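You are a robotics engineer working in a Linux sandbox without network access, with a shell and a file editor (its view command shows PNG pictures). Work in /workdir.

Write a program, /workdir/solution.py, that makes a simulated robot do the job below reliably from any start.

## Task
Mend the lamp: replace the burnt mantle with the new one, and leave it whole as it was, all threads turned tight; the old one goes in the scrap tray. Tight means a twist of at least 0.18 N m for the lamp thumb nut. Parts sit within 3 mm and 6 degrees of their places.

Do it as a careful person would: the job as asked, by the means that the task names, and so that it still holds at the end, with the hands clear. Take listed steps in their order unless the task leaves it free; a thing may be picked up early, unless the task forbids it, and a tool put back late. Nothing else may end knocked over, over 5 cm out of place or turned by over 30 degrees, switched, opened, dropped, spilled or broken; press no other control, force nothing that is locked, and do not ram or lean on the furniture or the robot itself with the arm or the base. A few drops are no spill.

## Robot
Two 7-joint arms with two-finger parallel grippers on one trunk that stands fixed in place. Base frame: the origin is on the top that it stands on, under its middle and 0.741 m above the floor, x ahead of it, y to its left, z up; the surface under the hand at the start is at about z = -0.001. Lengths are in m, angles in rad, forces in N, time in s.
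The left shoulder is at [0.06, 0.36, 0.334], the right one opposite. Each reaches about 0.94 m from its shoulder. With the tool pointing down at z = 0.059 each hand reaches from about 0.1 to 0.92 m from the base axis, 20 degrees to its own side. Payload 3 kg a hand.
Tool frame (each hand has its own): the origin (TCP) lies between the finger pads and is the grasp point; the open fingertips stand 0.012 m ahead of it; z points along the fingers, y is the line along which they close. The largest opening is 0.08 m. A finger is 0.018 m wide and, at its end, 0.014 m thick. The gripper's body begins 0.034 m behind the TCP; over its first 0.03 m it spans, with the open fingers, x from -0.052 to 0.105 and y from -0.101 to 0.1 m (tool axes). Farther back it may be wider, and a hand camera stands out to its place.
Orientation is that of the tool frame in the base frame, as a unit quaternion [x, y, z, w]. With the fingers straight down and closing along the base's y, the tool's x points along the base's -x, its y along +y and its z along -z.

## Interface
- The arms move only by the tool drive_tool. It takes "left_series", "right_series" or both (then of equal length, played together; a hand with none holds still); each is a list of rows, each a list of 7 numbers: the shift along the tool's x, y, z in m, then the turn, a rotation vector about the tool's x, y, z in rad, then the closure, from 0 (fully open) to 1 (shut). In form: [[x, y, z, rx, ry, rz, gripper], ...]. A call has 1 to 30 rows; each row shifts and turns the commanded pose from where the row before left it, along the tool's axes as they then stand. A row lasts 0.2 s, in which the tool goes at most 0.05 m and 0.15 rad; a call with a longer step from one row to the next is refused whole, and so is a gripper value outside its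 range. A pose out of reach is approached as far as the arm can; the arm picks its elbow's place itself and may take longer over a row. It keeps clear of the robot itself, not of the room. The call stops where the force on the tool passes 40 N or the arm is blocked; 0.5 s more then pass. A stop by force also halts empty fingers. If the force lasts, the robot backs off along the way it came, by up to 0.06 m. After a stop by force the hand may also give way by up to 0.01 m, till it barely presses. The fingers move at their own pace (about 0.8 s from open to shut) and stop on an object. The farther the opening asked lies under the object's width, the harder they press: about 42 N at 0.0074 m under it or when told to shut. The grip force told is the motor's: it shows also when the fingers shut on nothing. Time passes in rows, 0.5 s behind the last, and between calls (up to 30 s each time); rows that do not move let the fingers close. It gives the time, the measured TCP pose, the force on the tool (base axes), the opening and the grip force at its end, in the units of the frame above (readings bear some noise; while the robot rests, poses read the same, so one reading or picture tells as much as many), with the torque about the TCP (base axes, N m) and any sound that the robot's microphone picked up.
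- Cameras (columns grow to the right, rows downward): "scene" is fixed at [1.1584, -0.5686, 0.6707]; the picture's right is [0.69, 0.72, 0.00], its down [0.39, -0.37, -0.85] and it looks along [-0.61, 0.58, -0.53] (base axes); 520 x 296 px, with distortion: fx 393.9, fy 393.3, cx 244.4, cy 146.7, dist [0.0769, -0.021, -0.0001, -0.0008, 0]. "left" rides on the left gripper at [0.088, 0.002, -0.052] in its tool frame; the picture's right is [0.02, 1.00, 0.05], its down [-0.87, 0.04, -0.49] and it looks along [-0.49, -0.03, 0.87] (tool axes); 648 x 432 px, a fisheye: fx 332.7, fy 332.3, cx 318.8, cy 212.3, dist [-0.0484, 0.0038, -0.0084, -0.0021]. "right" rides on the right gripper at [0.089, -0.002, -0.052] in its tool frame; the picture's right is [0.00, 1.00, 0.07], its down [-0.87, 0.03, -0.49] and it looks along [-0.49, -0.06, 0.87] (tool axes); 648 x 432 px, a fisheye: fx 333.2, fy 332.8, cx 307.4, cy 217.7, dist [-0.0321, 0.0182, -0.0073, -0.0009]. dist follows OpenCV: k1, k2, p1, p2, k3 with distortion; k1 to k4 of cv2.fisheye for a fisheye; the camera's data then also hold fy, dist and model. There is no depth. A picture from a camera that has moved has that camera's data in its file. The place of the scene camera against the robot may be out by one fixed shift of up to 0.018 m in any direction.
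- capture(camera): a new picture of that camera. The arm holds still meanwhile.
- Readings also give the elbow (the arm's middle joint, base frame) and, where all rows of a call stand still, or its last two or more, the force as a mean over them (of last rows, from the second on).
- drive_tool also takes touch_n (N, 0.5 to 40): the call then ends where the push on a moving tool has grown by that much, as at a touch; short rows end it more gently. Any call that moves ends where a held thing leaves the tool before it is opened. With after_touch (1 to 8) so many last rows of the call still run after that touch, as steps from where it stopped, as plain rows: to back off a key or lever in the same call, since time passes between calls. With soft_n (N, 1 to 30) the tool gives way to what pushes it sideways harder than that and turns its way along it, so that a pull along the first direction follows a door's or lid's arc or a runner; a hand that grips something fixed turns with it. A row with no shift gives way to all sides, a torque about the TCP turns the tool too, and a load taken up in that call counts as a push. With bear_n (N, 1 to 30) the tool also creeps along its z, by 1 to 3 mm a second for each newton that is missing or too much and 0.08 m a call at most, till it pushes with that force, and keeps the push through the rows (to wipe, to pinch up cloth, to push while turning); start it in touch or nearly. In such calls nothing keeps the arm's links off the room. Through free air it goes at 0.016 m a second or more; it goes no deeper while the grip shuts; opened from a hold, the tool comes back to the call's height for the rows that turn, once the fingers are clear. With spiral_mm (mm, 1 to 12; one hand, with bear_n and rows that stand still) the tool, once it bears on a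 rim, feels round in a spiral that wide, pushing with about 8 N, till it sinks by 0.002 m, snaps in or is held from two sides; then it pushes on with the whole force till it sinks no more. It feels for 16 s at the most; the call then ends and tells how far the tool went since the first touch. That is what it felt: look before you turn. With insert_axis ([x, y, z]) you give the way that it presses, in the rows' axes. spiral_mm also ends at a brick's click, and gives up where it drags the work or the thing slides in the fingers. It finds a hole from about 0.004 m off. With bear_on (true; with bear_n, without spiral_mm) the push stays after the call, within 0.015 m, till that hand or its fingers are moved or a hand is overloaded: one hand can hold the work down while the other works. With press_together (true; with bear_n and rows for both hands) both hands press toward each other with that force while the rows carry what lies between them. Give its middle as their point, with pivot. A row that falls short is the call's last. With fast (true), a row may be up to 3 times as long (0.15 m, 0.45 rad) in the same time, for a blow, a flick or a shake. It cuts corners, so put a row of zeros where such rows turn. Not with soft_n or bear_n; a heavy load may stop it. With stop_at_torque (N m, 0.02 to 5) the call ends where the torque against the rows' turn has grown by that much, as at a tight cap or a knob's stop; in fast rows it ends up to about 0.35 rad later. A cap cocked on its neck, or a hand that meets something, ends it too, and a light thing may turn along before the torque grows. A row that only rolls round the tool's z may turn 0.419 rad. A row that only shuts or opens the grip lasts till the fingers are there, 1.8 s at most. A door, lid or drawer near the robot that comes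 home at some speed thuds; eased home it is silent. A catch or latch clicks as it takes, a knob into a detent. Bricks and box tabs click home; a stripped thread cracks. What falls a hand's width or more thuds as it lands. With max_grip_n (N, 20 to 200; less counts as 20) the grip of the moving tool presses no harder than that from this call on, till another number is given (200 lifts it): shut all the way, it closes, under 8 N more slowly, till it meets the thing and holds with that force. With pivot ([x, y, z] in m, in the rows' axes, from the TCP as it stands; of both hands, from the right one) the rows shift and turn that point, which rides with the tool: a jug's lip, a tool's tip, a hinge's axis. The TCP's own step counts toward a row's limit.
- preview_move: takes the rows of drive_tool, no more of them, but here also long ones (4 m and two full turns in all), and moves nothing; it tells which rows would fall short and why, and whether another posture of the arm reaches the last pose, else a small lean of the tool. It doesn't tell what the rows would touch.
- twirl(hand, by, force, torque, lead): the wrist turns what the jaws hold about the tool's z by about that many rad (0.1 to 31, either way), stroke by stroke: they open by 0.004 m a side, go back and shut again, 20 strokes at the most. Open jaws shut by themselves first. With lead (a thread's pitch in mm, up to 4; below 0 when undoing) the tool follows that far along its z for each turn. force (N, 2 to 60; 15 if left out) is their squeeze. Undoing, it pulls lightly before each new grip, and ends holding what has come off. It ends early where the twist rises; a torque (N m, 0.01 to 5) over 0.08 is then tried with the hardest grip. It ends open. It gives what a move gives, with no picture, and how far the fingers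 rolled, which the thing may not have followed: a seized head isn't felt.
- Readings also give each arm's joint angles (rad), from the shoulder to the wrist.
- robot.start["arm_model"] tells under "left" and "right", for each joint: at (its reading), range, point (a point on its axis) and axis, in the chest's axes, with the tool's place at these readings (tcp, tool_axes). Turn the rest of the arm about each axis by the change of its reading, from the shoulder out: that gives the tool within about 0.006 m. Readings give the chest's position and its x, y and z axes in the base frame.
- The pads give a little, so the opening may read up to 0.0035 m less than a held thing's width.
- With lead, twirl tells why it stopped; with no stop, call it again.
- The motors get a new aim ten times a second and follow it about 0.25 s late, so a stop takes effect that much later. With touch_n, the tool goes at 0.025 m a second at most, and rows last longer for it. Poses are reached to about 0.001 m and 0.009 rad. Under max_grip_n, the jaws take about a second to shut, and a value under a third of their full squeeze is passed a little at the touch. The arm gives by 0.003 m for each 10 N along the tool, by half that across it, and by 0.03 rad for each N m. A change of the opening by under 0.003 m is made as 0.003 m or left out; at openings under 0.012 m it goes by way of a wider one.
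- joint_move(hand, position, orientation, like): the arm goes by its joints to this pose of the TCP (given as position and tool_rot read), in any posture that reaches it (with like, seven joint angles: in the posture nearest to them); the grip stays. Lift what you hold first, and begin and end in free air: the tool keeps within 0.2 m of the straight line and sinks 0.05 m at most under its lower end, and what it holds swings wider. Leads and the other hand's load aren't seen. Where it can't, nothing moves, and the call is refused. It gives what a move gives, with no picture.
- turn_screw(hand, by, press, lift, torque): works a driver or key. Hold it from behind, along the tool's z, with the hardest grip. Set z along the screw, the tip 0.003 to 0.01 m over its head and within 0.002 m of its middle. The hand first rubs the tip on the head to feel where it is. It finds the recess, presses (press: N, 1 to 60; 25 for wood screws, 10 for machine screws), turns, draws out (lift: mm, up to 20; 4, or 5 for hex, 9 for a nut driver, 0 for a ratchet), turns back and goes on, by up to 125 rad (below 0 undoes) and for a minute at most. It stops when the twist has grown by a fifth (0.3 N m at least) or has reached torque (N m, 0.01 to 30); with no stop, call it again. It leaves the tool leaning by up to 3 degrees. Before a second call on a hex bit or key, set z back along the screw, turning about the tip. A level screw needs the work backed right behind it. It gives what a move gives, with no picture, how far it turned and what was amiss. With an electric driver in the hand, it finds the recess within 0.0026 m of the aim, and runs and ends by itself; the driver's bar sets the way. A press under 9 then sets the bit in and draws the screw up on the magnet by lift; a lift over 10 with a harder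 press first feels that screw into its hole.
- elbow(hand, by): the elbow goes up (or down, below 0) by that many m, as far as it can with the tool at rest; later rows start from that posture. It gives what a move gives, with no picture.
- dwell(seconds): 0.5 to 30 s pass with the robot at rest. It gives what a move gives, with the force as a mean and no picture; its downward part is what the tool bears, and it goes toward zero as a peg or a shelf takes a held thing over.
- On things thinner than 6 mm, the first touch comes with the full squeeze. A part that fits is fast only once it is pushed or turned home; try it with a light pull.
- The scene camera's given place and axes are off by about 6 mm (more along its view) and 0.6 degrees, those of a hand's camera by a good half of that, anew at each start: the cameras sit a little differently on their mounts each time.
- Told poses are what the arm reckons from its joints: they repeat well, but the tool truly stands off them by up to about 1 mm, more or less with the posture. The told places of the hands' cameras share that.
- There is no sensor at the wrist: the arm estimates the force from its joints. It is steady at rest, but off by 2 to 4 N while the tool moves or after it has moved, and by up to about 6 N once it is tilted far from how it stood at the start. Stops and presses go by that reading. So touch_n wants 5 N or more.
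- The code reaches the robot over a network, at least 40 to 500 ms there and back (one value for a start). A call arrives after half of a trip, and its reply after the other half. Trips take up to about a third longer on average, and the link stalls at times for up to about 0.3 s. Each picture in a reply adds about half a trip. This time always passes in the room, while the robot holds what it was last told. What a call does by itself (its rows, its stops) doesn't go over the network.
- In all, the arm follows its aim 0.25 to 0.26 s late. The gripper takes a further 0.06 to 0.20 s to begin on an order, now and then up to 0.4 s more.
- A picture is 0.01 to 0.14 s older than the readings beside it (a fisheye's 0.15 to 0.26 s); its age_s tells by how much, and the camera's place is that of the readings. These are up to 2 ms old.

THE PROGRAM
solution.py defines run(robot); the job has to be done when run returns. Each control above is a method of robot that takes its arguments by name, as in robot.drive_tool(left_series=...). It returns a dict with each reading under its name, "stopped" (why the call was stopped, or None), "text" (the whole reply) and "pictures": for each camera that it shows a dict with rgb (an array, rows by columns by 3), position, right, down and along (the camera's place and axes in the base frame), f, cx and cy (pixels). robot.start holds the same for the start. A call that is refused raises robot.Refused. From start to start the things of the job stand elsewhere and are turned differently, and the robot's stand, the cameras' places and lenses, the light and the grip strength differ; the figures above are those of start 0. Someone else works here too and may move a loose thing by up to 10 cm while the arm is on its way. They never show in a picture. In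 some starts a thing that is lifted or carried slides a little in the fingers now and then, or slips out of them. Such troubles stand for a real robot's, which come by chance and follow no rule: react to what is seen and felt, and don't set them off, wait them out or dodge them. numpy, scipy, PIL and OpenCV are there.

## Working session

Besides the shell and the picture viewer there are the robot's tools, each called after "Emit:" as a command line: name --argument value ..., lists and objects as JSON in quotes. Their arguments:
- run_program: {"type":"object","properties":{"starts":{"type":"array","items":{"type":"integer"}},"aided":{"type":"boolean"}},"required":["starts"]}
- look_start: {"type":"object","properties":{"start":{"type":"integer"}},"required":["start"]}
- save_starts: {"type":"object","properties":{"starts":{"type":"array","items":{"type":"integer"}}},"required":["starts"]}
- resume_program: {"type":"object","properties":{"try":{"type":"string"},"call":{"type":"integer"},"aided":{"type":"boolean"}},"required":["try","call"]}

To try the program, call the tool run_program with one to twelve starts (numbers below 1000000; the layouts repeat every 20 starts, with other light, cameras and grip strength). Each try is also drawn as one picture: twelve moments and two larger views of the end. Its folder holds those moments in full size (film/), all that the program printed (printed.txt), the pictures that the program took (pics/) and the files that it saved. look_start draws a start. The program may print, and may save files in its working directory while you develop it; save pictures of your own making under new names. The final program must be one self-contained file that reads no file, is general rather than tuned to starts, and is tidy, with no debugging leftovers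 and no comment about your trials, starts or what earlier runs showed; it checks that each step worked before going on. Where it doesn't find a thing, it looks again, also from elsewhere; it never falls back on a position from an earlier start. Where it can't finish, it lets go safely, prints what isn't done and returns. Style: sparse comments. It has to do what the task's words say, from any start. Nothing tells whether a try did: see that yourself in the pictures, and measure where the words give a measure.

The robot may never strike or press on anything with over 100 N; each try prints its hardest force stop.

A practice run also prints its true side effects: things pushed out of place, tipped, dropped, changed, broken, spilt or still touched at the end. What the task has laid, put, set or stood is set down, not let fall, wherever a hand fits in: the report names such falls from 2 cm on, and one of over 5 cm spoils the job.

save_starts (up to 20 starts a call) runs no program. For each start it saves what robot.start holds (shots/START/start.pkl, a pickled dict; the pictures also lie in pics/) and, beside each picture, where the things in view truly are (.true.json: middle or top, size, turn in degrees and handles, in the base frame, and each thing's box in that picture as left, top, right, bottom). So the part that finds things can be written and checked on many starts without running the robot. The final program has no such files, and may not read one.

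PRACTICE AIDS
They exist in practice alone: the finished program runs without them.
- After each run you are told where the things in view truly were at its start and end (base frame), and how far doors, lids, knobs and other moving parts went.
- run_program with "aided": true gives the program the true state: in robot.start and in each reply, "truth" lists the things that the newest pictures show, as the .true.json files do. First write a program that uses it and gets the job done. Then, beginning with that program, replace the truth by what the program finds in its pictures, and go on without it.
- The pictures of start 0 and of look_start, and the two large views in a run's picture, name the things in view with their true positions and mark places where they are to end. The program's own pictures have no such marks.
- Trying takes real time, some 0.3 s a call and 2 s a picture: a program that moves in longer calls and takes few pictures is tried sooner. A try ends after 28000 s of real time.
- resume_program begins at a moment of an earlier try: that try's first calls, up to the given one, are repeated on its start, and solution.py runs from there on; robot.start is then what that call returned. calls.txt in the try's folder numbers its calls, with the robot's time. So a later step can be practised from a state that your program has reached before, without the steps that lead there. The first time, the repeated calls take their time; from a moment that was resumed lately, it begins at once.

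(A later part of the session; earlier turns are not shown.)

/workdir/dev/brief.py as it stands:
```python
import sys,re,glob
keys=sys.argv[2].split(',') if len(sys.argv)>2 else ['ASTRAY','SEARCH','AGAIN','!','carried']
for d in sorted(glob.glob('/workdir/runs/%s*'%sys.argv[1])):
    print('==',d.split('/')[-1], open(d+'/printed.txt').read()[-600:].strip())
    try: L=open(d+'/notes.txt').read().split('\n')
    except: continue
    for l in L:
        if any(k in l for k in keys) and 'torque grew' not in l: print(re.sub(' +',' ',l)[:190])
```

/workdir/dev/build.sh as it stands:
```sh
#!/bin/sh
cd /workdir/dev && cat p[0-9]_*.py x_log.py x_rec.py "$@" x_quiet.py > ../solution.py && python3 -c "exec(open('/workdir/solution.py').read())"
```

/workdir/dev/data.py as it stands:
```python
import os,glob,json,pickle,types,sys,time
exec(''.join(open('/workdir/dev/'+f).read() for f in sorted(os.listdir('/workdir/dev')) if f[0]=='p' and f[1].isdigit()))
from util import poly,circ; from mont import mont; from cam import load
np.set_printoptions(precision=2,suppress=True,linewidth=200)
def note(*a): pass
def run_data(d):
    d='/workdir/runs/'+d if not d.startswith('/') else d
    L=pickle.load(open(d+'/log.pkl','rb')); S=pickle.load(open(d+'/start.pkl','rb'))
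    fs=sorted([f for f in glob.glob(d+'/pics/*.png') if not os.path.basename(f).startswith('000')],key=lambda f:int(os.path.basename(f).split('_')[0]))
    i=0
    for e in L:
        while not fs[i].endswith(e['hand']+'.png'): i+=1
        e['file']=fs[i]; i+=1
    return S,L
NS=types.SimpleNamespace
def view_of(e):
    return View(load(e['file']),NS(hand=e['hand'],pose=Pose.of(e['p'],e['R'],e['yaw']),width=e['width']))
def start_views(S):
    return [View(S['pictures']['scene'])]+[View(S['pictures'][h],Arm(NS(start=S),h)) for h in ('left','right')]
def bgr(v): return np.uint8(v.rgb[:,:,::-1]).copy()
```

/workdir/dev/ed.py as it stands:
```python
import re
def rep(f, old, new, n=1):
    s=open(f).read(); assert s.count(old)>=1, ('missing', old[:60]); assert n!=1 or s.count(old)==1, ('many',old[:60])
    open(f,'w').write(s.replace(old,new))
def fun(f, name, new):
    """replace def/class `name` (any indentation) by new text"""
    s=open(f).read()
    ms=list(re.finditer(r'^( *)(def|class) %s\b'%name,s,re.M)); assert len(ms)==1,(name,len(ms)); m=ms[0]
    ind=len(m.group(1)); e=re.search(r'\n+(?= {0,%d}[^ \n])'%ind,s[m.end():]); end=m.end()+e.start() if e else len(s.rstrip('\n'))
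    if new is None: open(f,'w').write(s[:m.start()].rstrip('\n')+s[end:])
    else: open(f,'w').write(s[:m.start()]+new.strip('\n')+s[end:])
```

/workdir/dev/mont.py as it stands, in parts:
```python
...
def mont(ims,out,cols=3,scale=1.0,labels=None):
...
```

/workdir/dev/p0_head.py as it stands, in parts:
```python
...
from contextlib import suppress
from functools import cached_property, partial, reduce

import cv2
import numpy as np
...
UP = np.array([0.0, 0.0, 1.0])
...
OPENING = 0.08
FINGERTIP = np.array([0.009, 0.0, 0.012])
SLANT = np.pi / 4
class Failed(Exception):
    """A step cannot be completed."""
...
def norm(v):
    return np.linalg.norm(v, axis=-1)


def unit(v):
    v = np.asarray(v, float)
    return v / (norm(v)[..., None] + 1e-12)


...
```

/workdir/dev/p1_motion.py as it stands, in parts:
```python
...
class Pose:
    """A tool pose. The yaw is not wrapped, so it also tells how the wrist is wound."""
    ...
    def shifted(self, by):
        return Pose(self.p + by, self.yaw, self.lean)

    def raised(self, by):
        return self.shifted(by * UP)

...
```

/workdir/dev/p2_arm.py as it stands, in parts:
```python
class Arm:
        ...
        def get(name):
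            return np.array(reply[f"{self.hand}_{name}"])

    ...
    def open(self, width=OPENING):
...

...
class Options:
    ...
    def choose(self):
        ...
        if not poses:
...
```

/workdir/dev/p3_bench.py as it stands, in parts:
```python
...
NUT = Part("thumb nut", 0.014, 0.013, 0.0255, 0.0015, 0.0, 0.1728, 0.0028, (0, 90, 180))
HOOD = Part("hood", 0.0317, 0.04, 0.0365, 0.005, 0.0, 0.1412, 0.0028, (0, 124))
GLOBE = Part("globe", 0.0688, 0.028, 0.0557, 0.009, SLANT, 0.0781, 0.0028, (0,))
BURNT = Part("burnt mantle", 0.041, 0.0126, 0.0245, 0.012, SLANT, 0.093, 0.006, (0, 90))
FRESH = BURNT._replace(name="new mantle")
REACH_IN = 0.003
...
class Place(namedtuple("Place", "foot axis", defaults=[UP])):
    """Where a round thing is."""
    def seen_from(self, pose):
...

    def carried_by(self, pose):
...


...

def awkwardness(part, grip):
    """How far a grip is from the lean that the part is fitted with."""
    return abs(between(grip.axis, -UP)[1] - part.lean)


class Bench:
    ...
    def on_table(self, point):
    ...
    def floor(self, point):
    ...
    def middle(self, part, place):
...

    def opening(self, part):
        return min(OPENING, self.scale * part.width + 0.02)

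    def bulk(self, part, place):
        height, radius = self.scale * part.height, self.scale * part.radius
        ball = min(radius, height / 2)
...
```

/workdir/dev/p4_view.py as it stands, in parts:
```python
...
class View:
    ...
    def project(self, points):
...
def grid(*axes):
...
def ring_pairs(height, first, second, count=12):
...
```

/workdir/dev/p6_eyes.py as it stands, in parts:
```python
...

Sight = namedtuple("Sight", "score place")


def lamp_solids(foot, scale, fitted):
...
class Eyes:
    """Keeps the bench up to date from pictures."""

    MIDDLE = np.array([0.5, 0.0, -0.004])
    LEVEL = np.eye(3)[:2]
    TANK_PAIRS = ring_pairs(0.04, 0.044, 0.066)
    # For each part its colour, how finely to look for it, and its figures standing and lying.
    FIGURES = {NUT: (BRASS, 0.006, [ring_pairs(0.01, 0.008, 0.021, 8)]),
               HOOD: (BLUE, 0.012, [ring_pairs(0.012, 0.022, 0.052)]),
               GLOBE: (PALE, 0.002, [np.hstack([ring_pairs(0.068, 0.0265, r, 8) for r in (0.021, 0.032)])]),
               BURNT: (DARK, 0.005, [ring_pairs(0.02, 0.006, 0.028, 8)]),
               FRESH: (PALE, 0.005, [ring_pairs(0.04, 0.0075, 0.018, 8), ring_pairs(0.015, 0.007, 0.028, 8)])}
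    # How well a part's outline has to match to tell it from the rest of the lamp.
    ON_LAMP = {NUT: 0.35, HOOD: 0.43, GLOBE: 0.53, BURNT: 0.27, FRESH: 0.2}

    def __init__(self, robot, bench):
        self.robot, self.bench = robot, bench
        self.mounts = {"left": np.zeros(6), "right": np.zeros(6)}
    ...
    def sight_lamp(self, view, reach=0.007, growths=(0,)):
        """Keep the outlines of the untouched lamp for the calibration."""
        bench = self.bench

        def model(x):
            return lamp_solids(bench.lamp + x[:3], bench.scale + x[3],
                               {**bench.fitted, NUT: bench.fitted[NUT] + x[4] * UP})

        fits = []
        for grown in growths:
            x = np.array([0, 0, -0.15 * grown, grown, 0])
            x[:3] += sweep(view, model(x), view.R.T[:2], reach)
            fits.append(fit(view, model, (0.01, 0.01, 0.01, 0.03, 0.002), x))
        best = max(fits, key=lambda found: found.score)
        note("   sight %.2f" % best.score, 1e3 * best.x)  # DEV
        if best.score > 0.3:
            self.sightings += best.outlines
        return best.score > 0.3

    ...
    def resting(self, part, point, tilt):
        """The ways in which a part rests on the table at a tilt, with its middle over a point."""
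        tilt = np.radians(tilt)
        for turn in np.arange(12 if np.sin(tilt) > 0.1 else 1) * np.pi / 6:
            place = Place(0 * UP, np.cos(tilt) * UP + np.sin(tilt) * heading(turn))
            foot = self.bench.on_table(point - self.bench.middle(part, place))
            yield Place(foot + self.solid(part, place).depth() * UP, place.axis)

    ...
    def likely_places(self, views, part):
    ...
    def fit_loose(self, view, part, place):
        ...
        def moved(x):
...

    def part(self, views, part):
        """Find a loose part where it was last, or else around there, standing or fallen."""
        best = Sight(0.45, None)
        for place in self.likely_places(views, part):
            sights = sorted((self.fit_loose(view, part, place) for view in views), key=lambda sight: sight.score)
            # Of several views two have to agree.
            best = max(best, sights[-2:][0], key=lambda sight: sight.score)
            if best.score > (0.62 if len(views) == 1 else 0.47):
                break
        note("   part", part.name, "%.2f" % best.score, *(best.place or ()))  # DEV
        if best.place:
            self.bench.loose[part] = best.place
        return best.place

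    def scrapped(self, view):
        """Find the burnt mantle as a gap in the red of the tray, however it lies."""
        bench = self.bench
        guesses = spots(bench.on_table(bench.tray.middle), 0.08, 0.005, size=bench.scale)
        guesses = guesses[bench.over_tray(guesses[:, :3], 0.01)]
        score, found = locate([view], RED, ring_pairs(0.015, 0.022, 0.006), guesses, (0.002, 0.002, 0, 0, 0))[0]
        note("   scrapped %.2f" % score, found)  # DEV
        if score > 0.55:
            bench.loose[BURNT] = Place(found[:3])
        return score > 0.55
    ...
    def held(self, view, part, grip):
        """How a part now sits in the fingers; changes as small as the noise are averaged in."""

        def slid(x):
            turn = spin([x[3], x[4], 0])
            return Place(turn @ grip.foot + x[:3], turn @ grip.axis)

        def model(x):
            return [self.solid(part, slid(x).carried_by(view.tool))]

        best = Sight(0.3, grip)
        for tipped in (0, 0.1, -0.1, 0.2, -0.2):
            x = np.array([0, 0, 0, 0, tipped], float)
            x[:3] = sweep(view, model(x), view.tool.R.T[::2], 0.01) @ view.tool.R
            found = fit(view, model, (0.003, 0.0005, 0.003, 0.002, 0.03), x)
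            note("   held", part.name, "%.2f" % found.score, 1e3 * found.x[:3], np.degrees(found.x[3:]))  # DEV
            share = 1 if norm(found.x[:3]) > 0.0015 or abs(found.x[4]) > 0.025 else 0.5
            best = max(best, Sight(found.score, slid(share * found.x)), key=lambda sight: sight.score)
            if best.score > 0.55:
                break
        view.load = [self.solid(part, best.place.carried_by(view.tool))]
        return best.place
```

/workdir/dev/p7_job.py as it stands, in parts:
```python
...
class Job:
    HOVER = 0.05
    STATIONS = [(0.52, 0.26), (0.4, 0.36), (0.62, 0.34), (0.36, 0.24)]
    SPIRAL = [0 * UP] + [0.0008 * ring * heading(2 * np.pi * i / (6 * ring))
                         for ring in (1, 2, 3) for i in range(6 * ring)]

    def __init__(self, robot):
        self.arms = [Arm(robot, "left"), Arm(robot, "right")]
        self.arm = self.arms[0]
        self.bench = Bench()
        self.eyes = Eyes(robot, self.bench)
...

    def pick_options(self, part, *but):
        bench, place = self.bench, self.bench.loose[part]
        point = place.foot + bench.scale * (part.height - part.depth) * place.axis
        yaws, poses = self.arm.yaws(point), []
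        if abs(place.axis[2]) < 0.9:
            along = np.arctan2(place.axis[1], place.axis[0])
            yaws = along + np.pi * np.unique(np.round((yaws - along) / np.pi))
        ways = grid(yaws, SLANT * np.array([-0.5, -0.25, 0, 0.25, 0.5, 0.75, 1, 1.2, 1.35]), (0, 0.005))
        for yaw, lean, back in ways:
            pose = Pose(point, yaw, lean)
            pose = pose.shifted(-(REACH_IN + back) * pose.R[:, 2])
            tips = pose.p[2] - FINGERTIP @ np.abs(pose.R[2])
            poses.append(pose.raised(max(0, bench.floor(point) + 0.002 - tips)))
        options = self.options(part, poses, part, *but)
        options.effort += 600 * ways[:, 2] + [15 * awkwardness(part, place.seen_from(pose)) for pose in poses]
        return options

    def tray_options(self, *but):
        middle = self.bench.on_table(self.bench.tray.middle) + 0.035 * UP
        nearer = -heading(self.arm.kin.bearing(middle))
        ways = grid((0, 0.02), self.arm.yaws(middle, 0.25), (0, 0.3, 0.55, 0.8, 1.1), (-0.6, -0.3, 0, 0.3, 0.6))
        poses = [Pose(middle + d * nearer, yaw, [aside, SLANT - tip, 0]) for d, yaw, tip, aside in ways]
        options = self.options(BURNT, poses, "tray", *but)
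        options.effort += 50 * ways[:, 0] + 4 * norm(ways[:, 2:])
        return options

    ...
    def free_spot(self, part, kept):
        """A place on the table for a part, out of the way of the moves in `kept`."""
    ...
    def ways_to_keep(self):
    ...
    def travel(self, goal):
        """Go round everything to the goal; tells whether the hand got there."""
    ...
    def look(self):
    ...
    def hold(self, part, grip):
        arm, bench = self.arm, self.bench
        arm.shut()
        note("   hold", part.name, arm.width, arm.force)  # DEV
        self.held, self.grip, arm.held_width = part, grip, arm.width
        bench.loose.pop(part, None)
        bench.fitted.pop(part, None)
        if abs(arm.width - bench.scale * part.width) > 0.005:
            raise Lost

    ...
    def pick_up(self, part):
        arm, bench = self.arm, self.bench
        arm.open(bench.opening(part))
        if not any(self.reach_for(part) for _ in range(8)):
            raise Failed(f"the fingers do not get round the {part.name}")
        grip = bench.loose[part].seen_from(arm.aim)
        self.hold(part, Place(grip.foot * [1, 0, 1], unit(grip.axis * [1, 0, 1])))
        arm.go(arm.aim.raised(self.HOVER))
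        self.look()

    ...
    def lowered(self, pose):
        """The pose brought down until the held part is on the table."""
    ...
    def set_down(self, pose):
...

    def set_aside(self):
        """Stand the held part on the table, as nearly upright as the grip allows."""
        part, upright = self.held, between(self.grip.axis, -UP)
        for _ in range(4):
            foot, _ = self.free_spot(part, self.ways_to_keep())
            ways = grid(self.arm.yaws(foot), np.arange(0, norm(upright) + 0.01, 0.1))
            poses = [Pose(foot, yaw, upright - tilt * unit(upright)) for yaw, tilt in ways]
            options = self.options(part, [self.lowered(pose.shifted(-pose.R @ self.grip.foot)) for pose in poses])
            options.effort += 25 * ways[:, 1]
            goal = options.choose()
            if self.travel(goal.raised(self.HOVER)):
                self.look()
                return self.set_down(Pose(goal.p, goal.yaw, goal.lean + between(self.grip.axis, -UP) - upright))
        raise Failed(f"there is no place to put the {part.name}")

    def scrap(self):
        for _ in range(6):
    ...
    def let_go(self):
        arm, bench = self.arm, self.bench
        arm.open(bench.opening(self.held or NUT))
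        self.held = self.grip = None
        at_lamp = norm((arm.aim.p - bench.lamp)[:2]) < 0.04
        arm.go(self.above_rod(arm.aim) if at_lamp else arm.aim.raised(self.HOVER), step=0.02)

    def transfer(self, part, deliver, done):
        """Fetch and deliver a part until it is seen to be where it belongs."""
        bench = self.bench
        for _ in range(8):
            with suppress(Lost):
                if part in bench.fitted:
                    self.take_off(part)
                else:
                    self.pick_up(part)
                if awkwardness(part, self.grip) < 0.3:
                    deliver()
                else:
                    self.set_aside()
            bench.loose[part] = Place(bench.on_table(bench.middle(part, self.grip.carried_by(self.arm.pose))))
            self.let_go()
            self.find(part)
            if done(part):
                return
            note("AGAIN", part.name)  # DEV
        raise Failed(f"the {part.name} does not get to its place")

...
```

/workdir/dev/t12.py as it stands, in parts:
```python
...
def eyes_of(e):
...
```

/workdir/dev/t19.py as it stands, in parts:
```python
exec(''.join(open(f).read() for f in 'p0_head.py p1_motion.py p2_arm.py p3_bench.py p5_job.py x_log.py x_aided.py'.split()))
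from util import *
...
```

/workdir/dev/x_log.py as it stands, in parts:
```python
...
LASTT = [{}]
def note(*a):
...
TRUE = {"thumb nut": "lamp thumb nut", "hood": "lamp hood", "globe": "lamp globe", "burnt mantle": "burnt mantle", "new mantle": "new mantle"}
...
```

Emit:
run_program --starts '[219,239,300,301]'

```text
start 219: the program ran to its end; ended at 709 s after 454 calls; force stops 0; side effects: none; picture: runs/028_start219/film.png
truly, at the start (base frame, m): paraffin lamp middle [0.188, 0.129, 0.085], turned -62.0 degrees; new mantle middle [0.067, 0.24, 0.013], turned 2.0 degrees; lamp globe middle [0.184, 0.137, 0.106], turned -62.0 degrees; lamp hood middle [0.184, 0.137, 0.151], turned -62.0 degrees; lamp thumb nut middle [0.184, 0.137, 0.175], turned -73.0 degrees; burnt mantle middle [0.184, 0.137, 0.107], turned -62.0 degrees; scrap top [0.349, -0.1, -0.004], turned -92.0 degrees; leaflet middle [0.572, 0.272, 0.122], turned -104.0 degrees; scrap tray middle [0.349, -0.1, 0.006], turned -92.0 degrees
truly, at the end (base frame, m): paraffin lamp middle [0.19, 0.128, 0.085], turned -61.0 degrees; new mantle middle [0.185, 0.136, 0.107], turned 8.0 degrees; lamp globe middle [0.186, 0.136, 0.106], turned -75.0 degrees; lamp hood middle [0.186, 0.136, 0.151], turned -109.0 degrees; lamp thumb nut middle [0.186, 0.136, 0.174], turned -164.0 degrees; burnt mantle middle [0.353, -0.097, 0.017], turned -27.0 degrees; scrap top [0.349, -0.1, -0.004], turned -92.0 degrees

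start 239: the program ran to its end; ended at 864 s after 683 calls; force stops 0; side effects: none; picture: runs/028_start239/film.png
truly, at the start (base frame, m): paraffin lamp middle [0.188, 0.129, 0.085], turned -62.0 degrees; new mantle middle [0.067, 0.24, 0.013], turned 2.0 degrees; lamp globe middle [0.184, 0.137, 0.106], turned -62.0 degrees; lamp hood middle [0.184, 0.137, 0.151], turned -62.0 degrees; lamp thumb nut middle [0.184, 0.137, 0.175], turned -73.0 degrees; burnt mantle middle [0.184, 0.137, 0.107], turned -62.0 degrees; scrap top [0.349, -0.1, -0.004], turned -92.0 degrees; leaflet middle [0.572, 0.272, 0.122], turned -104.0 degrees
truly, at the end (base frame, m): paraffin lamp middle [0.304, 0.131, 0.085], turned -74.0 degrees; new mantle middle [0.186, 0.037, 0.013], turned 6.0 degrees; lamp globe middle [0.59, -0.058, 0.027], turned -134.0 degrees; lamp hood middle [0.463, -0.259, 0.009], turned -169.0 degrees; lamp thumb nut middle [0.479, 0.0, 0.0], turned 76.0 degrees; burnt mantle middle [0.352, -0.09, 0.017], turned -16.0 degrees; scrap top [0.349, -0.1, -0.004], turned -92.0 degrees; scrap tray middle [0.349, -0.1, 0.006], turned -92.0 degrees
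Stopped: the new mantle does not go on. Not done: fitting the new mantle, fitting the globe, fitting the hood, fitting the thumb nut, tightening the thumb nut, checking the lamp.

start 300: the program ran to its end; ended at 704 s after 429 calls; force stops 0; side effects: none; picture: runs/028_start300/film.png
truly, at the start (base frame, m): paraffin lamp middle [0.543, 0.052, 0.09], turned 66.0 degrees; new mantle middle [0.633, -0.098, 0.019], turned -12.0 degrees; lamp globe middle [0.54, 0.044, 0.111], turned 66.0 degrees; lamp hood middle [0.54, 0.044, 0.156], turned 66.0 degrees; lamp thumb nut middle [0.54, 0.044, 0.179], turned 66.0 degrees; burnt mantle middle [0.54, 0.044, 0.112], turned 66.0 degrees; scrap top [0.836, 0.051, 0.002], turned -8.0 degrees; leaflet middle [0.518, 0.32, 0.141], turned 0.0 degrees
truly, at the end (base frame, m): paraffin lamp middle [0.545, 0.055, 0.09], turned 62.0 degrees; new mantle middle [0.541, 0.048, 0.112], turned 12.0 degrees; lamp globe middle [0.542, 0.047, 0.111], turned 92.0 degrees; lamp hood middle [0.542, 0.048, 0.156], turned 71.0 degrees; lamp thumb nut middle [0.541, 0.047, 0.179], turned 144.0 degrees; burnt mantle middle [0.819, 0.046, 0.023], turned -174.0 degrees; scrap top [0.836, 0.051, 0.002], turned -8.0 degrees; leaflet middle [0.518, 0.32, 0.141], turned 0.0 degrees

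start 301: the program ran to its end; ended at 420 s after 240 calls; force stops 0; side effects: none; picture: runs/028_start301/film.png
truly, at the start (base frame, m): paraffin lamp middle [0.462, -0.045, 0.1], turned 136.0 degrees; new mantle middle [0.596, -0.027, 0.022], turned 108.0 degrees; lamp globe middle [0.468, -0.051, 0.122], turned 136.0 degrees; lamp hood middle [0.468, -0.051, 0.171], turned 136.0 degrees; lamp thumb nut middle [0.468, -0.051, 0.197], turned -2.0 degrees; burnt mantle middle [0.468, -0.051, 0.123], turned 136.0 degrees; scrap top [0.205, -0.068, 0.004], turned 160.0 degrees; leaflet middle [0.429, -0.332, 0.127], turned 170.0 degrees
truly, at the end (base frame, m): paraffin lamp middle [0.462, -0.045, 0.1], turned 136.0 degrees; new mantle middle [0.468, -0.05, 0.123], turned 64.0 degrees; lamp globe middle [0.519, 0.039, 0.03], turned 69.0 degrees; lamp hood middle [0.725, 0.114, 0.017], turned 135.0 degrees; lamp thumb nut middle [0.614, 0.163, 0.007], turned -84.0 degrees; burnt mantle middle [0.206, -0.072, 0.026], turned 159.0 degrees; scrap top [0.205, -0.068, 0.004], turned 160.0 degrees; scrap tray middle [0.205, -0.068, 0.013], turned 160.0 degrees
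Stopped: the globe is nowhere to be seen. Not done: fitting the globe, fitting the hood, fitting the thumb nut, tightening the thumb nut, checking the lamp.
```

```bash
cd /workdir/dev; grep -A44 'STEP fitting the new' ../runs/028_start239/notes.txt | cut -c1-130 | tr -s ' '; echo; grep -A28 'STEP fitting the globe' ../runs/028_start301/notes.txt | cut -c1-130| tr -s ' '; python3 brief.py '028_start219' 'carried,lamp off,!' | head -24
```

```text
 379.2 #218 rss 399 STEP fitting the new mantle
 379.2 #219 choice 0 [17.9561 44.3367 50.8139]
 379.2 #219 travel [0.0648 0.2383 0.0788] yaw -1.39 [0. 1.0603 0. ] gap 0.009 2
 387.8 #222 part new mantle 0.57 [ 0.0669 0.2401 -0.0042] [0. 0. 1.]
 402.6 #228 hold new mantle 0.0227 [-0.5 -0.3 -2.2]
 404.1 #230 held new mantle 0.70 [-2.4969 -0.0933 1.2869] [ 0.0004 -0.3485]
 404.1 #231 choice 0 [0.0857 0.0869 0.0904]
 404.1 #231 travel [0.294 0.1294 0.2339] yaw -1.37 [-0. 1.0668 0. ] gap 0.009 2
 409.1 #234 held new mantle 0.63 [ 0.1587 -0.328 -0.3954] [ 0.0014 -0.1136]
 409.1 #234 lamp 0.66 [0.6557 0. ] [0.9465 0.3899 0. 0. 0. ]
 413.5 #236 touch 80.8 mm [-0.5406 0.6354] [-0.8 1.3 -0.3] 0.0227
 414.4 #237 nudge 78.1 mm [-0.9 2. -1.2]
 417.8 #238 touch 55.6 mm [-0.1406 -0.2646] [ 0.6 0.1 -1.1] 0.0226
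 418.8 #239 nudge 52.0 mm [-0.1 1. -2. ]
 420.5 #240 touch 47.4 mm [-0.2406 0.0354] [-1.2 0.9 -1.9] 0.0226
 421.4 #241 nudge 46.0 mm [-3. -0.8 0.4]
 422.5 #242 touch 46.0 mm [-0.0406 -0.1646] [-1.9 0.2 -1.8] 0.0226
 423.4 #243 nudge 46.1 mm [-4. -0.3 4.6]
 424.2 #245 held new mantle 0.29 [0.0017 0.2114 0.2277] [-0.0005 -0.1863]
 424.2 #245 held new mantle 0.31 [-0.2303 0.1972 0.3464] [-0.0005 -0.208 ]
 424.2 #245 held new mantle 0.31 [-0.2031 0.2046 0.3394] [-0.0004 -0.214 ]
 424.2 #245 held new mantle 0.30 [0.0108 0.2136 0.2248] [-0.0005 -0.1905]
 424.2 #245 held new mantle 0.28 [ 5.94 -0.2025 -3.2567] [0.001 0.3002]
 424.2 #245 lamp 0.60 [0.5702 0.5206] [ 0.0734 -0.1738 0. 0. 0. ]
 424.2 #245 short 45.9 0
 430.1 #250 touch 45.7 mm [0.0036 0.1074] [-0.6 1.4 0.8] 0.0226
 431.0 #251 nudge 45.7 mm [-2.4 1.4 7.7]
 431.9 #253 held new mantle 0.36 [-0.2945 0.0748 -0.0956] [-0.0003 -0.304 ]
 431.9 #253 held new mantle 0.27 [ 5.3378 0.0485 -2.6245] [0.0001 0.7036]
 431.9 #253 held new mantle 0.36 [-0.318 0.0788 -0.0731] [-0.0002 -0.2995]
 431.9 #253 held new mantle 0.27 [ 5.1939 0.0735 -2.5355] [-0. 0.6861]
 431.9 #253 held new mantle 0.33 [-0.1251 0.0702 -0.3364] [-0.0006 -1.2564]
 431.9 #253 lamp 0.56 [0.5376 0.4763] [-0.7308 0.1931 0. 0. 0. ]
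 431.9 #253 short 45.6 1
 437.9 #258 touch 45.8 mm [-0.1055 -0.2186] [ 0.2 0.8 -1.1] 0.0225
 438.8 #259 nudge 45.7 mm [-2. -0.8 6.9]
 439.7 #261 held new mantle 0.29 [0.6891 0.1574 0.4695] [-0.0005 -0.0423]
 439.7 #261 held new mantle 0.32 [ 4.9186 0.126 -1.567 ] [-0.0001 0.6857]
 439.7 #261 held new mantle 0.31 [0.385 0.1479 0.607 ] [-0.0003 -0.1065]
 439.7 #261 held new mantle 0.32 [ 4.5217 0.1976 -1.2862] [-0.0005 0.7796]
 439.7 #261 held new mantle 0.29 [ 5.6619 -0.2242 -2.3914] [0.0015 0.3116]
 439.7 #261 lamp 0.63 [0.6596 0.4333] [ 0.3823 -0.3095 0. 0. 0. ]
 439.7 #261 short 50.8 2
 450.2 #266 touch 5.3 mm [0.0876 0.7775] [ 0.5 1.2 -1.2] 0.0224
 451.0 #267 nudge 5.2 mm [1.5 1.7 5.7]

 322.4 #193 rss 338 STEP fitting the globe
 324.1 #195 choice 0 [0.05 0.056 0.0622]
 324.1 #195 travel [0.4307 0.1765 0.1169] yaw 0.69 [0. 0.7854 0. ] gap 0.018 2
 329.1 #198 part globe 0.86 [ 0.4293 0.175 -0.0003] [0. 0. 1.]
 334.2 #202 hold globe 0.0605 [-2.3 -1.8 2.1]
 335.6 #204 held globe 0.87 [0.4693 0.0664 0.0158] [0.0245 0.0955]
 335.6 #205 choice 0 [0.0236 0.0264 0.027 ]
 335.6 #205 travel [ 0.4701 -0.0494 0.2874] yaw 0.81 [-0.0002 0.7837 0. ] gap 0.015 2
 338.4 #206 ! joint_move heard: thud | stopped (left hand): the held thing left the tool; the commanded pose is now the meas
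 341.7 #210 part globe 0.45
 341.7 #210 SEARCH globe
 341.7 #210 travel [0.4102 0.1595 0.33 ] yaw 0.39 [0. 0. 0.] gap 0.155 1
 344.9 #212 part globe 0.45
 344.9 #212 SEARCH globe
 344.9 #212 travel [0.4118 0.1856 0.33 ] yaw -0.51 [0. 0. 0.] gap 0.153 1
 348.9 #214 part globe 0.45
 348.9 #214 SEARCH globe
 348.9 #214 travel [0.4332 0.2005 0.33 ] yaw -1.41 [0. 0. 0.] gap 0.153 1
 353.1 #216 part globe 0.45
 353.1 #216 SEARCH globe
 353.1 #216 travel [0.4582 0.193 0.33 ] yaw -2.31 [0. 0. 0.] gap 0.156 1
 357.2 #218 part globe 0.45
 357.2 #218 SEARCH globe
 357.2 #218 travel [0.4679 0.1688 0.33 ] yaw -3.21 [0. 0. 0.] gap 0.159 1
 360.8 #220 part globe 0.45
 360.8 #220 SEARCH globe
 360.8 #220 travel [0.4296 0.1421 0.33 ] yaw 1.29 [0. 0. 0.] gap 0.159 1
 369.2 #222 part globe 0.45
 369.2 #222 SEARCH globe
== 028_start219 
 97.4 #37 lamp off [ 0.11 -0.0001 0. ] -0.07000000000000028
 107.2 #45 carried [-0.0005 -0.0004 0.0036] [ 0.7 0.9 -9.5] 0.0248
 108.5 #46 carried [ 0.0118 -0.0001 0.0101] [ 0.7 0.6 -12.4] 0.0248
 109.7 #47 carried [ 0.0217 -0.0003 0.0055] [-1. 1.7 -9.5] 0.0248
 111.0 #48 carried [0.0328 0.0003 0.0064] [ -0.9 1. -10.4] 0.0248
 112.2 #49 carried [0.0435 0.0001 0.0064] [-0.3 -0.3 -8.6] 0.0248
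 113.4 #50 carried [0.0545 0. 0.0061] [ 0.8 0.8 -10.3] 0.0248
 114.7 #51 carried [ 0.0665 -0.0001 0.006 ] [ 0.8 1.2 -10.3] 0.0248
 115.9 #52 carried [0.0769 0.0001 0.0065] [ 0.9 1.2 -11.1] 0.0248
 117.2 #53 carried [ 0.0883 -0.0002 0.0063] [ -1.9 1.1 -10.5] 0.0248
 118.6 #54 carried [0.0987 0. 0.0069] [-0.2 1.8 -9.8] 0.0248
 119.8 #55 carried [ 0.11 -0.0002 0.0064] [-0.2 1.5 -9. ] 0.0248
 132.4 #65 lamp off [-0.0003 -0.0004 0. ] 0.06499999999999995
 409.7 #249 ! drive_tool stopped in row 4 (right hand): the held thing left the tool; the commanded pose is now the measured one
 670.8 #424 lamp off [-0.1093 -0.0051 0. ] 1.3099999999999996
 680.1 #432 carried [ 0.0001 -0.0001 0.0029] [ 0.6 -0.9 -10.7] 0.025
 681.3 #433 carried [-0.0108 -0.0003 0.0102] [ 0.8 1.8 -9.6] 0.025
 682.6 #434 carried [-0.0224 -0.0011 0.0061] [ 1.4 -0.1 -9.3] 0.025
 683.8 #435 carried [-0.0328 -0.0018 0.0057] [ 0.6 0.8 -9.6] 0.025
 685.1 #436 carried [-0.0441 -0.0022 0.0066] [ 2.7 -1. -8.5] 0.025
 686.3 #437 carried [-0.0548 -0.0032 0.007 ] [ 2.3 0.1 -9.5] 0.025
 687.6 #438 carried [-0.0655 -0.0029 0.0066] [ 3.2 1.4 -8.5] 0.025
 688.8 #439 carried [-0.0767 -0.0038 0.0061] [ 3.1 0.6 -9.1] 0.025
```

View /workdir/runs/028_start301/film.png

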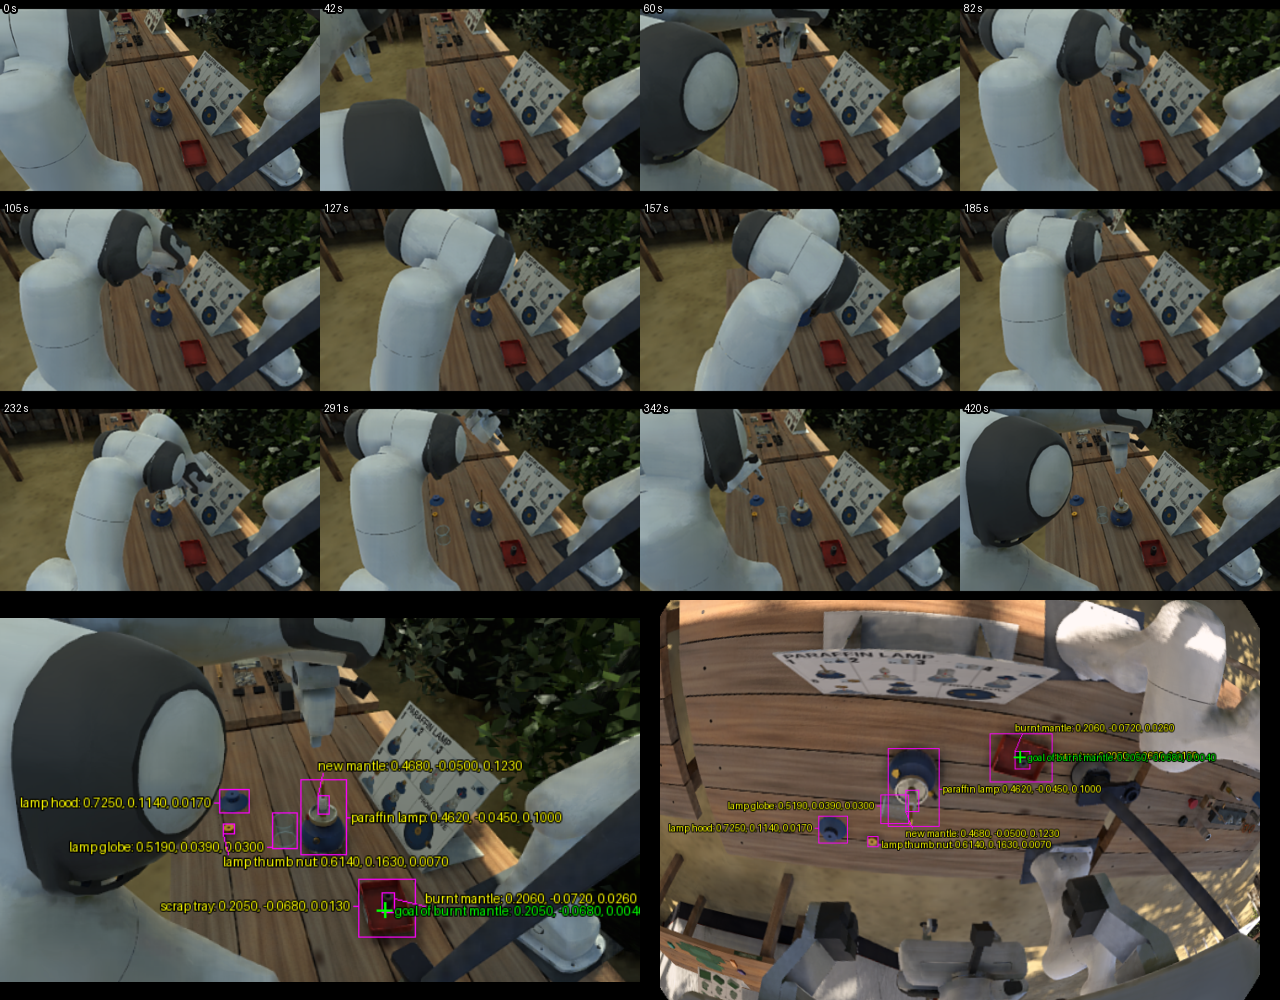

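```bash
cd /workdir/dev; grep -A200 'STEP tightening' ../runs/028_start219/notes.txt | grep -E 'stroke|twist |lamp' | sed -E 's/lamp 0.[0-9]+ \[[^]]*\]/lamp/' | tr -s ' ' | cut -c1-80 | tail -32; cat > /tmp/t.py <<'EOF'
from t12 import *
S,L=run_data('028_start301'); ims=[]
for e in L:
    if e['n'] in (210,212,218,222,232,234):
        ey,v=eyes_of(e); print(e['n'],e['p']*100); c=v.project(np.array([0.519,0.039,0.03])).astype(int); x0,y0=np.clip(c[0]-70,0,648-140),np.clip(c[1]-70,0,432-140); ims.append(bgr(v)[y0:y0+140,x0:x0+140])
mont(ims,'/tmp/a.png',3,2.4)
EOF
./py /tmp/t.py
```

```text
 526.0 #327 lamp [ 0.3678 0.2869 -0.0176 0.0032 5.7207]
 533.1 #330 stroke 5.10 0.0257 [-3.8 1.4 1.2] [-0.19 -0.11 -0.01]
 539.0 #334 lamp [-0.9088 0.6773 0.0159 -0.0063 4.8324]
 546.1 #337 stroke 5.10 0.0256 [-1.3 0.8 0.2] [-0.07 0.07 -0.05]
 551.7 #341 lamp [-0.5194 0.5393 -0.0107 0.0009 3.9122]
 560.7 #346 stroke 5.10 0.025 [-3.1 2.1 0.5] [-0.1 -0.12 -0.04]
 567.4 #351 lamp [-0.231 0.0292 -0.0088 0.0008 3.0679]
 575.5 #355 stroke 5.10 0.0254 [-1.4 -0.9 2.6] [-0.11 -0.05 -0.1 ]
 581.9 #360 lamp [-0.0765 0.0786 -0.0116 0.0018 2.0172]
 591.7 #366 stroke 5.10 0.0257 [1.1 0.8 0.9] [-0.17 0.1 0.05]
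 598.1 #371 lamp [ 0.294 -0.0436 -0.0124 0.0021 1.02 ]
 606.1 #375 stroke 3.97 0.025 [-1.3 -1.3 -0.3] [-0.16 -0.05 -0.11]
 612.1 #380 lamp [-0.3025 0.1946 -0.0166 0.0027 0.4487]
 621.3 #385 twist 0.90: 0.10
 624.8 #389 lamp [ 0.0683 0.1289 -0.0163 0.0033 0.3352]
 635.4 #395 twist 0.90: 0.07
 638.9 #399 lamp [-0.1793 0.6724 -0.0181 0.0046 0.3974]
 649.0 #405 twist 0.90: 0.45
 652.2 #409 lamp [ 0.648 0.3119 -0.0196 0.0044 0.2777]
 659.8 #415 twist 0.90: 0.45
 660.8 #416 rss 379 STEP checking the lamp
 662.8 #419 lamp [ 0.1856 -0.0426 -0.0106 0.0081 0.604 ]
 668.2 #422 lamp [-0.1895 -0.0277 -0.0025 -0.0065 -0.1936]
 670.8 #424 lamp [-0.2209 -0.3599 -0.0201 -0.006 0.3841]
 670.8 #424 lamp off [-0.1093 -0.0051 0. ] 1.3099999999999996
 673.0 #426 lamp [ 0.09 0.041 -0.0199 -0.0055 0.4355]
 696.3 #446 lamp [ 0.9024 -1.1046 0. -0.0187 0.4076]
 698.4 #448 lamp [ 0.2642 0.2952 0.0013 -0.003 0.4544]
 702.0 #450 lamp [-0.424 -0.1653 -0.0001 -0.019 -0.0775]
 704.8 #452 lamp [ 0.0858 -0.557 -0.0183 -0.0085 0.0626]
 704.8 #452 lamp off [-0.0012 0.0015 0. ] -0.10000000000000009
210 [43.88 17.29 32.94]
212 [41.03 15.97 33.  ]
218 [45.82 19.24 32.99]
222 [43.02 14.2  33.03]
232 [28.96 11.01 33.06]
234 [29.8  24.91 33.05]
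```

View /tmp/a.png

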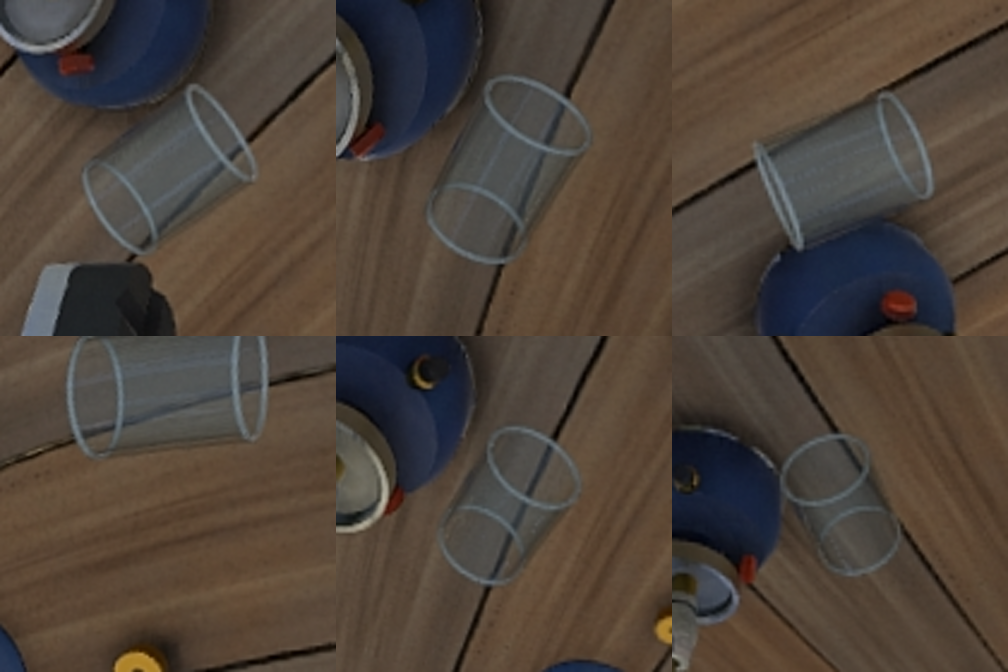

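```bash
cd /workdir/dev; cat > /tmp/e.py <<'EOF'
from ed import *
f='p3_bench.py'
rep(f,'0.0781, 0.0028, (0,))','0.0781, 0.0028, (0, 90))')
rep(f,'BURNT._replace(name="new mantle")','BURNT._replace(name="new mantle", tilts=(0, 90, 180))')
fun(f,'awkwardness','''
def standing_lean(grip):
    """The lean of the tool at which a thing, held at `grip`, stands upright."""
    return np.arctan2(grip.axis[0], -grip.axis[2])


def is_endwise(grip):
    return abs(grip.axis[1]) > 0.7


def is_handy(part, grip):
    """Whether a grip is near enough to the one that the part is fitted with."""
    return not is_endwise(grip) and abs(standing_lean(grip) - part.lean) < 0.3
''')
fun(f,'opening','''
    def opening(self, part):
        lying = part in self.loose and abs(self.loose[part].axis[2]) < 0.1
        return min(OPENING, self.scale * max(part.width, lying * part.height) + 0.02)
''')
f='p6_eyes.py'
rep(f,'''        for turn in np.arange(12 if np.sin(tilt) > 0.1 else 1) * np.pi / 6:''','''        for turn in np.arange(0, 2 * np.pi, min(0.53, 0.02 / part.height)) if np.sin(tilt) > 0.1 else [0]:''')
rep(f,'''for r in (0.021, 0.032)])]),''','''for r in (0.021, 0.032)]),
                                     ring_pairs(0.03, 0.02, 0.05)]),''')
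fun(f,'part','''
    def part(self, views, part):
        """Find a loose part where it was last, or else around there, standing or fallen."""

        def sight(place):
            # Of several views two have to agree.
            return sorted((self.fit_loose(view, part, place) for view in views), key=score_of)[-2:][0]

        best = Sight(0.45, None)
        for place in self.likely_places(views, part):
            best = max(best, sight(place), key=score_of)
            if best.score > (0.62 if len(views) == 1 else 0.47):
                break
        note("   part", part.name, "%.2f" % best.score, *(best.place or ()))  # DEV
        if best.place and 180 in part.tilts:
            foot, axis = best.place
            other = sight(Place(foot + self.bench.scale * part.height * axis, -axis))
            note("   reversed %.2f" % other.score)  # DEV
            best = other if other.score > best.score + 0.03 else best
        if best.place:
            self.bench.loose[part] = best.place
        return best.place
''')
rep(f,'''Sight = namedtuple("Sight", "score place")
''','''Sight = namedtuple("Sight", "score place")
score_of = attrgetter("score")
''')
rep(f,'key=lambda found: found.score','key=score_of')
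rep('p0_head.py','partial, reduce\n','partial, reduce\nfrom operator import attrgetter\n')
rep(f,'''            share = 1 if norm(found.x[:3]) > 0.0015 or abs(found.x[4]) > 0.025 else 0.5
            best = max(best, Sight(found.score, slid(share * found.x)), key=lambda sight: sight.score)
''','''            if norm(found.x[:3]) > 0.0015 or abs(found.x[4]) > 0.025:
                best = max(best, Sight(found.score - 0.12, slid(found.x)), key=score_of)
            else:
                best = max(best, Sight(found.score, slid(found.x / 2)), key=score_of)
''')
rep(f,'changes as small as the noise are averaged in.','small changes are averaged in, large ones need a clear sight.')
f='p7_job.py'
fun(f,'pick_options','''
    def pick_options(self, part, *but):
        """Grips on a loose part. A fallen one is taken so that it can be stood up, or by its ends to be moved."""
        bench, place = self.bench, self.bench.loose[part]
        yaws, poses, costs = self.arm.yaws(place.foot), [], []
        if abs(place.axis[2]) < 0.9:
            along, step = np.arctan2(place.axis[1], place.axis[0]), np.pi if part is HOOD else np.pi / 2
            yaws = along + step * np.unique(np.round((yaws - along) / step))
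        for yaw, lean, back in grid(yaws, self.LEANS, (0, 0.005)):
            pose = Pose(place.foot, yaw, lean)
            grip, height = place.seen_from(pose), part.height - part.depth
            if is_endwise(grip):
                cost, height = 40, part.height / 2
            elif place.axis[2] > 0.9:
                cost = 15 * abs(lean - part.lean)
            else:
                cost = 10 * (standing_lean(grip) - 0.25) ** 2
            pose = pose.shifted(bench.scale * height * place.axis - (REACH_IN + back) * pose.R[:, 2])
            tips = pose.p[2] - FINGERTIP @ np.abs(pose.R[2])
            poses.append(pose.raised(max(0, bench.floor(pose.p) + 0.002 - tips)))
            costs.append(cost + 600 * back)
        options = self.options(part, poses, part, *but)
        options.effort += costs
        return options
''')
rep(f,'''    STATIONS =''','''    LEANS = SLANT * np.array([-0.6, -0.5, -0.25, 0, 0.25, 0.5, 0.75, 1, 1.2, 1.35])
    STATIONS =''')
rep(f,'''        if abs(arm.width - bench.scale * part.width) > 0.005:''','''        if abs(arm.width - bench.scale * (part.height if is_endwise(grip) else part.width)) > 0.005:''')
rep(f,'''        self.hold(part, Place(grip.foot * [1, 0, 1], unit(grip.axis * [1, 0, 1])))''','''        self.hold(part, grip if is_endwise(grip) else Place(grip.foot * [1, 0, 1], unit(grip.axis * [1, 0, 1])))''')
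fun(f,'set_aside','''
    def set_aside(self):
        """Put the held part on the table, as nearly upright as the grip allows."""
        upright = 0 if is_endwise(self.grip) else standing_lean(self.grip)
        for _ in range(4):
            foot, _ = self.free_spot(self.held, self.ways_to_keep())
            ways = grid(self.arm.yaws(foot), np.linspace(upright, 0, 1 + int(abs(upright) / 0.06)))
            poses = [Pose(foot, *way) for way in ways]
            options = self.options(self.held, [self.lowered(pose.shifted(-pose.R @ self.grip.foot)) for pose in poses])
            options.effort += 50 * np.abs(ways[:, 1] - upright)
            goal = options.choose()
            if self.travel(goal.raised(self.HOVER)):
                self.look()
                return self.set_down(goal)
        raise Failed(f"there is no place to put the {self.held.name}")
''')
rep(f,'if awkwardness(part, self.grip) < 0.3:','if is_handy(part, self.grip):')
rep(f,'arm.open(bench.opening(self.held or NUT))','arm.open(max(bench.opening(self.held or NUT), arm.held_width + 0.015))')
EOF
./py /tmp/e.py; grep -n 'STEP' ../runs/028_start301/notes.txt
cat > /tmp/body.py <<'EOF'
def tr(part):
    t=LASTT[0].get(TRUE[part.name]); note('TRUTH',part.name,t and {k:t[k] for k in t if k not in('name','box')})
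def shots(j,part):
    b=j.bench; m=b.middle(part,b.loose[part])
    for yaw in j.arm.yaws(m,1.4)[1:-1]:
        for p in (Pose(m+0.06*UP,yaw,0.3),):
            if j.options(part,[p],part).costs()[0]<8 and j.travel(p): j.look(); tr(part)
def cycle(j,part,rev):
    b=j.bench; f=j.find
    def find(p):
        f(p); foot,axis=b.loose[p]
        if rev(axis): b.loose[p]=Place(foot+b.scale*p.height*axis,-axis)
    j.find=find; find(part); j.pick_up(part); j.find=f
    j.set_aside(); pl=j.grip.carried_by(j.arm.pose); note('RELEASE tilt',np.degrees(np.arccos(pl.axis[2])),j.arm.pose.lean,j.arm.pose.p)
    b.loose[part]=Place(b.on_table(b.middle(part,pl))); j.let_go(); tr(part); j.find(part); shots(j,part)
    return pl.axis*[1,1,0]
def pre(j, robot):
    for part in (FRESH,NUT,GLOBE):
        try:
            a=cycle(j,part,lambda ax: ax[2]>0)
            cycle(j,part,lambda ax: ax@a<0 or ax[2]>0.9)
        except (Failed,Lost) as e:
            note('FAILED',repr(e)); j.let_go()
EOF
grep -B3 'STEP fitting the new' ../runs/028_start301/notes.txt | cut -c1-80
```

```text
1:   0.0 #0 rss 102 STEP finding the things
30:  73.4 #30 rss 302 STEP taking off the thumb nut
61: 193.7 #108 rss 327 STEP taking off the hood
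73: 221.7 #129 rss 327 STEP taking off the globe
85: 254.0 #150 rss 327 STEP scrapping the burnt mantle
98: 286.5 #170 rss 328 STEP fitting the new mantle
117: 322.4 #193 rss 338 STEP fitting the globe
 280.0 #165    tray 0.49 [ 0.205  -0.069  -0.0004 -0.42    1.    ]
 284.3 #167    touch 0.6 mm [ 0.1 -0.3] [-1.  -1.6  4.2] 0.0262
 286.5 #170    scrapped 0.89 [ 0.2086 -0.0716 -0.0004  0.      1.0927]
 286.5 #170 rss 328 STEP fitting the new mantle
```

```bash
cd /workdir/dev; ./py mk_resume.py 028_start301 170 /tmp/body.py; sed -n 168,170p ../runs/028_start301/calls.txt
```

```text
state of 170 find
168 285.3 s drive_tool
169 286.5 s drive_tool
170 286.9 s capture
```

Emit:
resume_program --try "028_start301" --call 169 --aided true

```text
start 301: the program ran to its end; ended at 638 s after 117 calls; force stops 0; side effects: none; picture: runs/029_start301/film.png
truly, at the start (base frame, m): paraffin lamp middle [0.462, -0.045, 0.1], turned 136.0 degrees; new mantle middle [0.596, -0.027, 0.022], turned 108.0 degrees; lamp globe middle [0.468, -0.051, 0.122], turned 136.0 degrees; lamp hood middle [0.468, -0.051, 0.171], turned 136.0 degrees; lamp thumb nut middle [0.468, -0.051, 0.197], turned -2.0 degrees; burnt mantle middle [0.468, -0.051, 0.123], turned 136.0 degrees; scrap top [0.205, -0.068, 0.004], turned 160.0 degrees; leaflet middle [0.429, -0.332, 0.127], turned 170.0 degrees
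truly, at the end (base frame, m): paraffin lamp middle [0.462, -0.045, 0.1], turned 136.0 degrees; new mantle middle [0.383, 0.057, 0.012], turned 98.0 degrees; lamp globe middle [0.429, 0.175, 0.037], turned -79.0 degrees; lamp hood middle [0.725, 0.114, 0.017], turned 135.0 degrees; lamp thumb nut middle [0.584, 0.113, 0.014], turned 113.0 degrees; burnt mantle middle [0.206, -0.072, 0.026], turned 159.0 degrees; scrap top [0.205, -0.068, 0.004], turned 160.0 degrees
```

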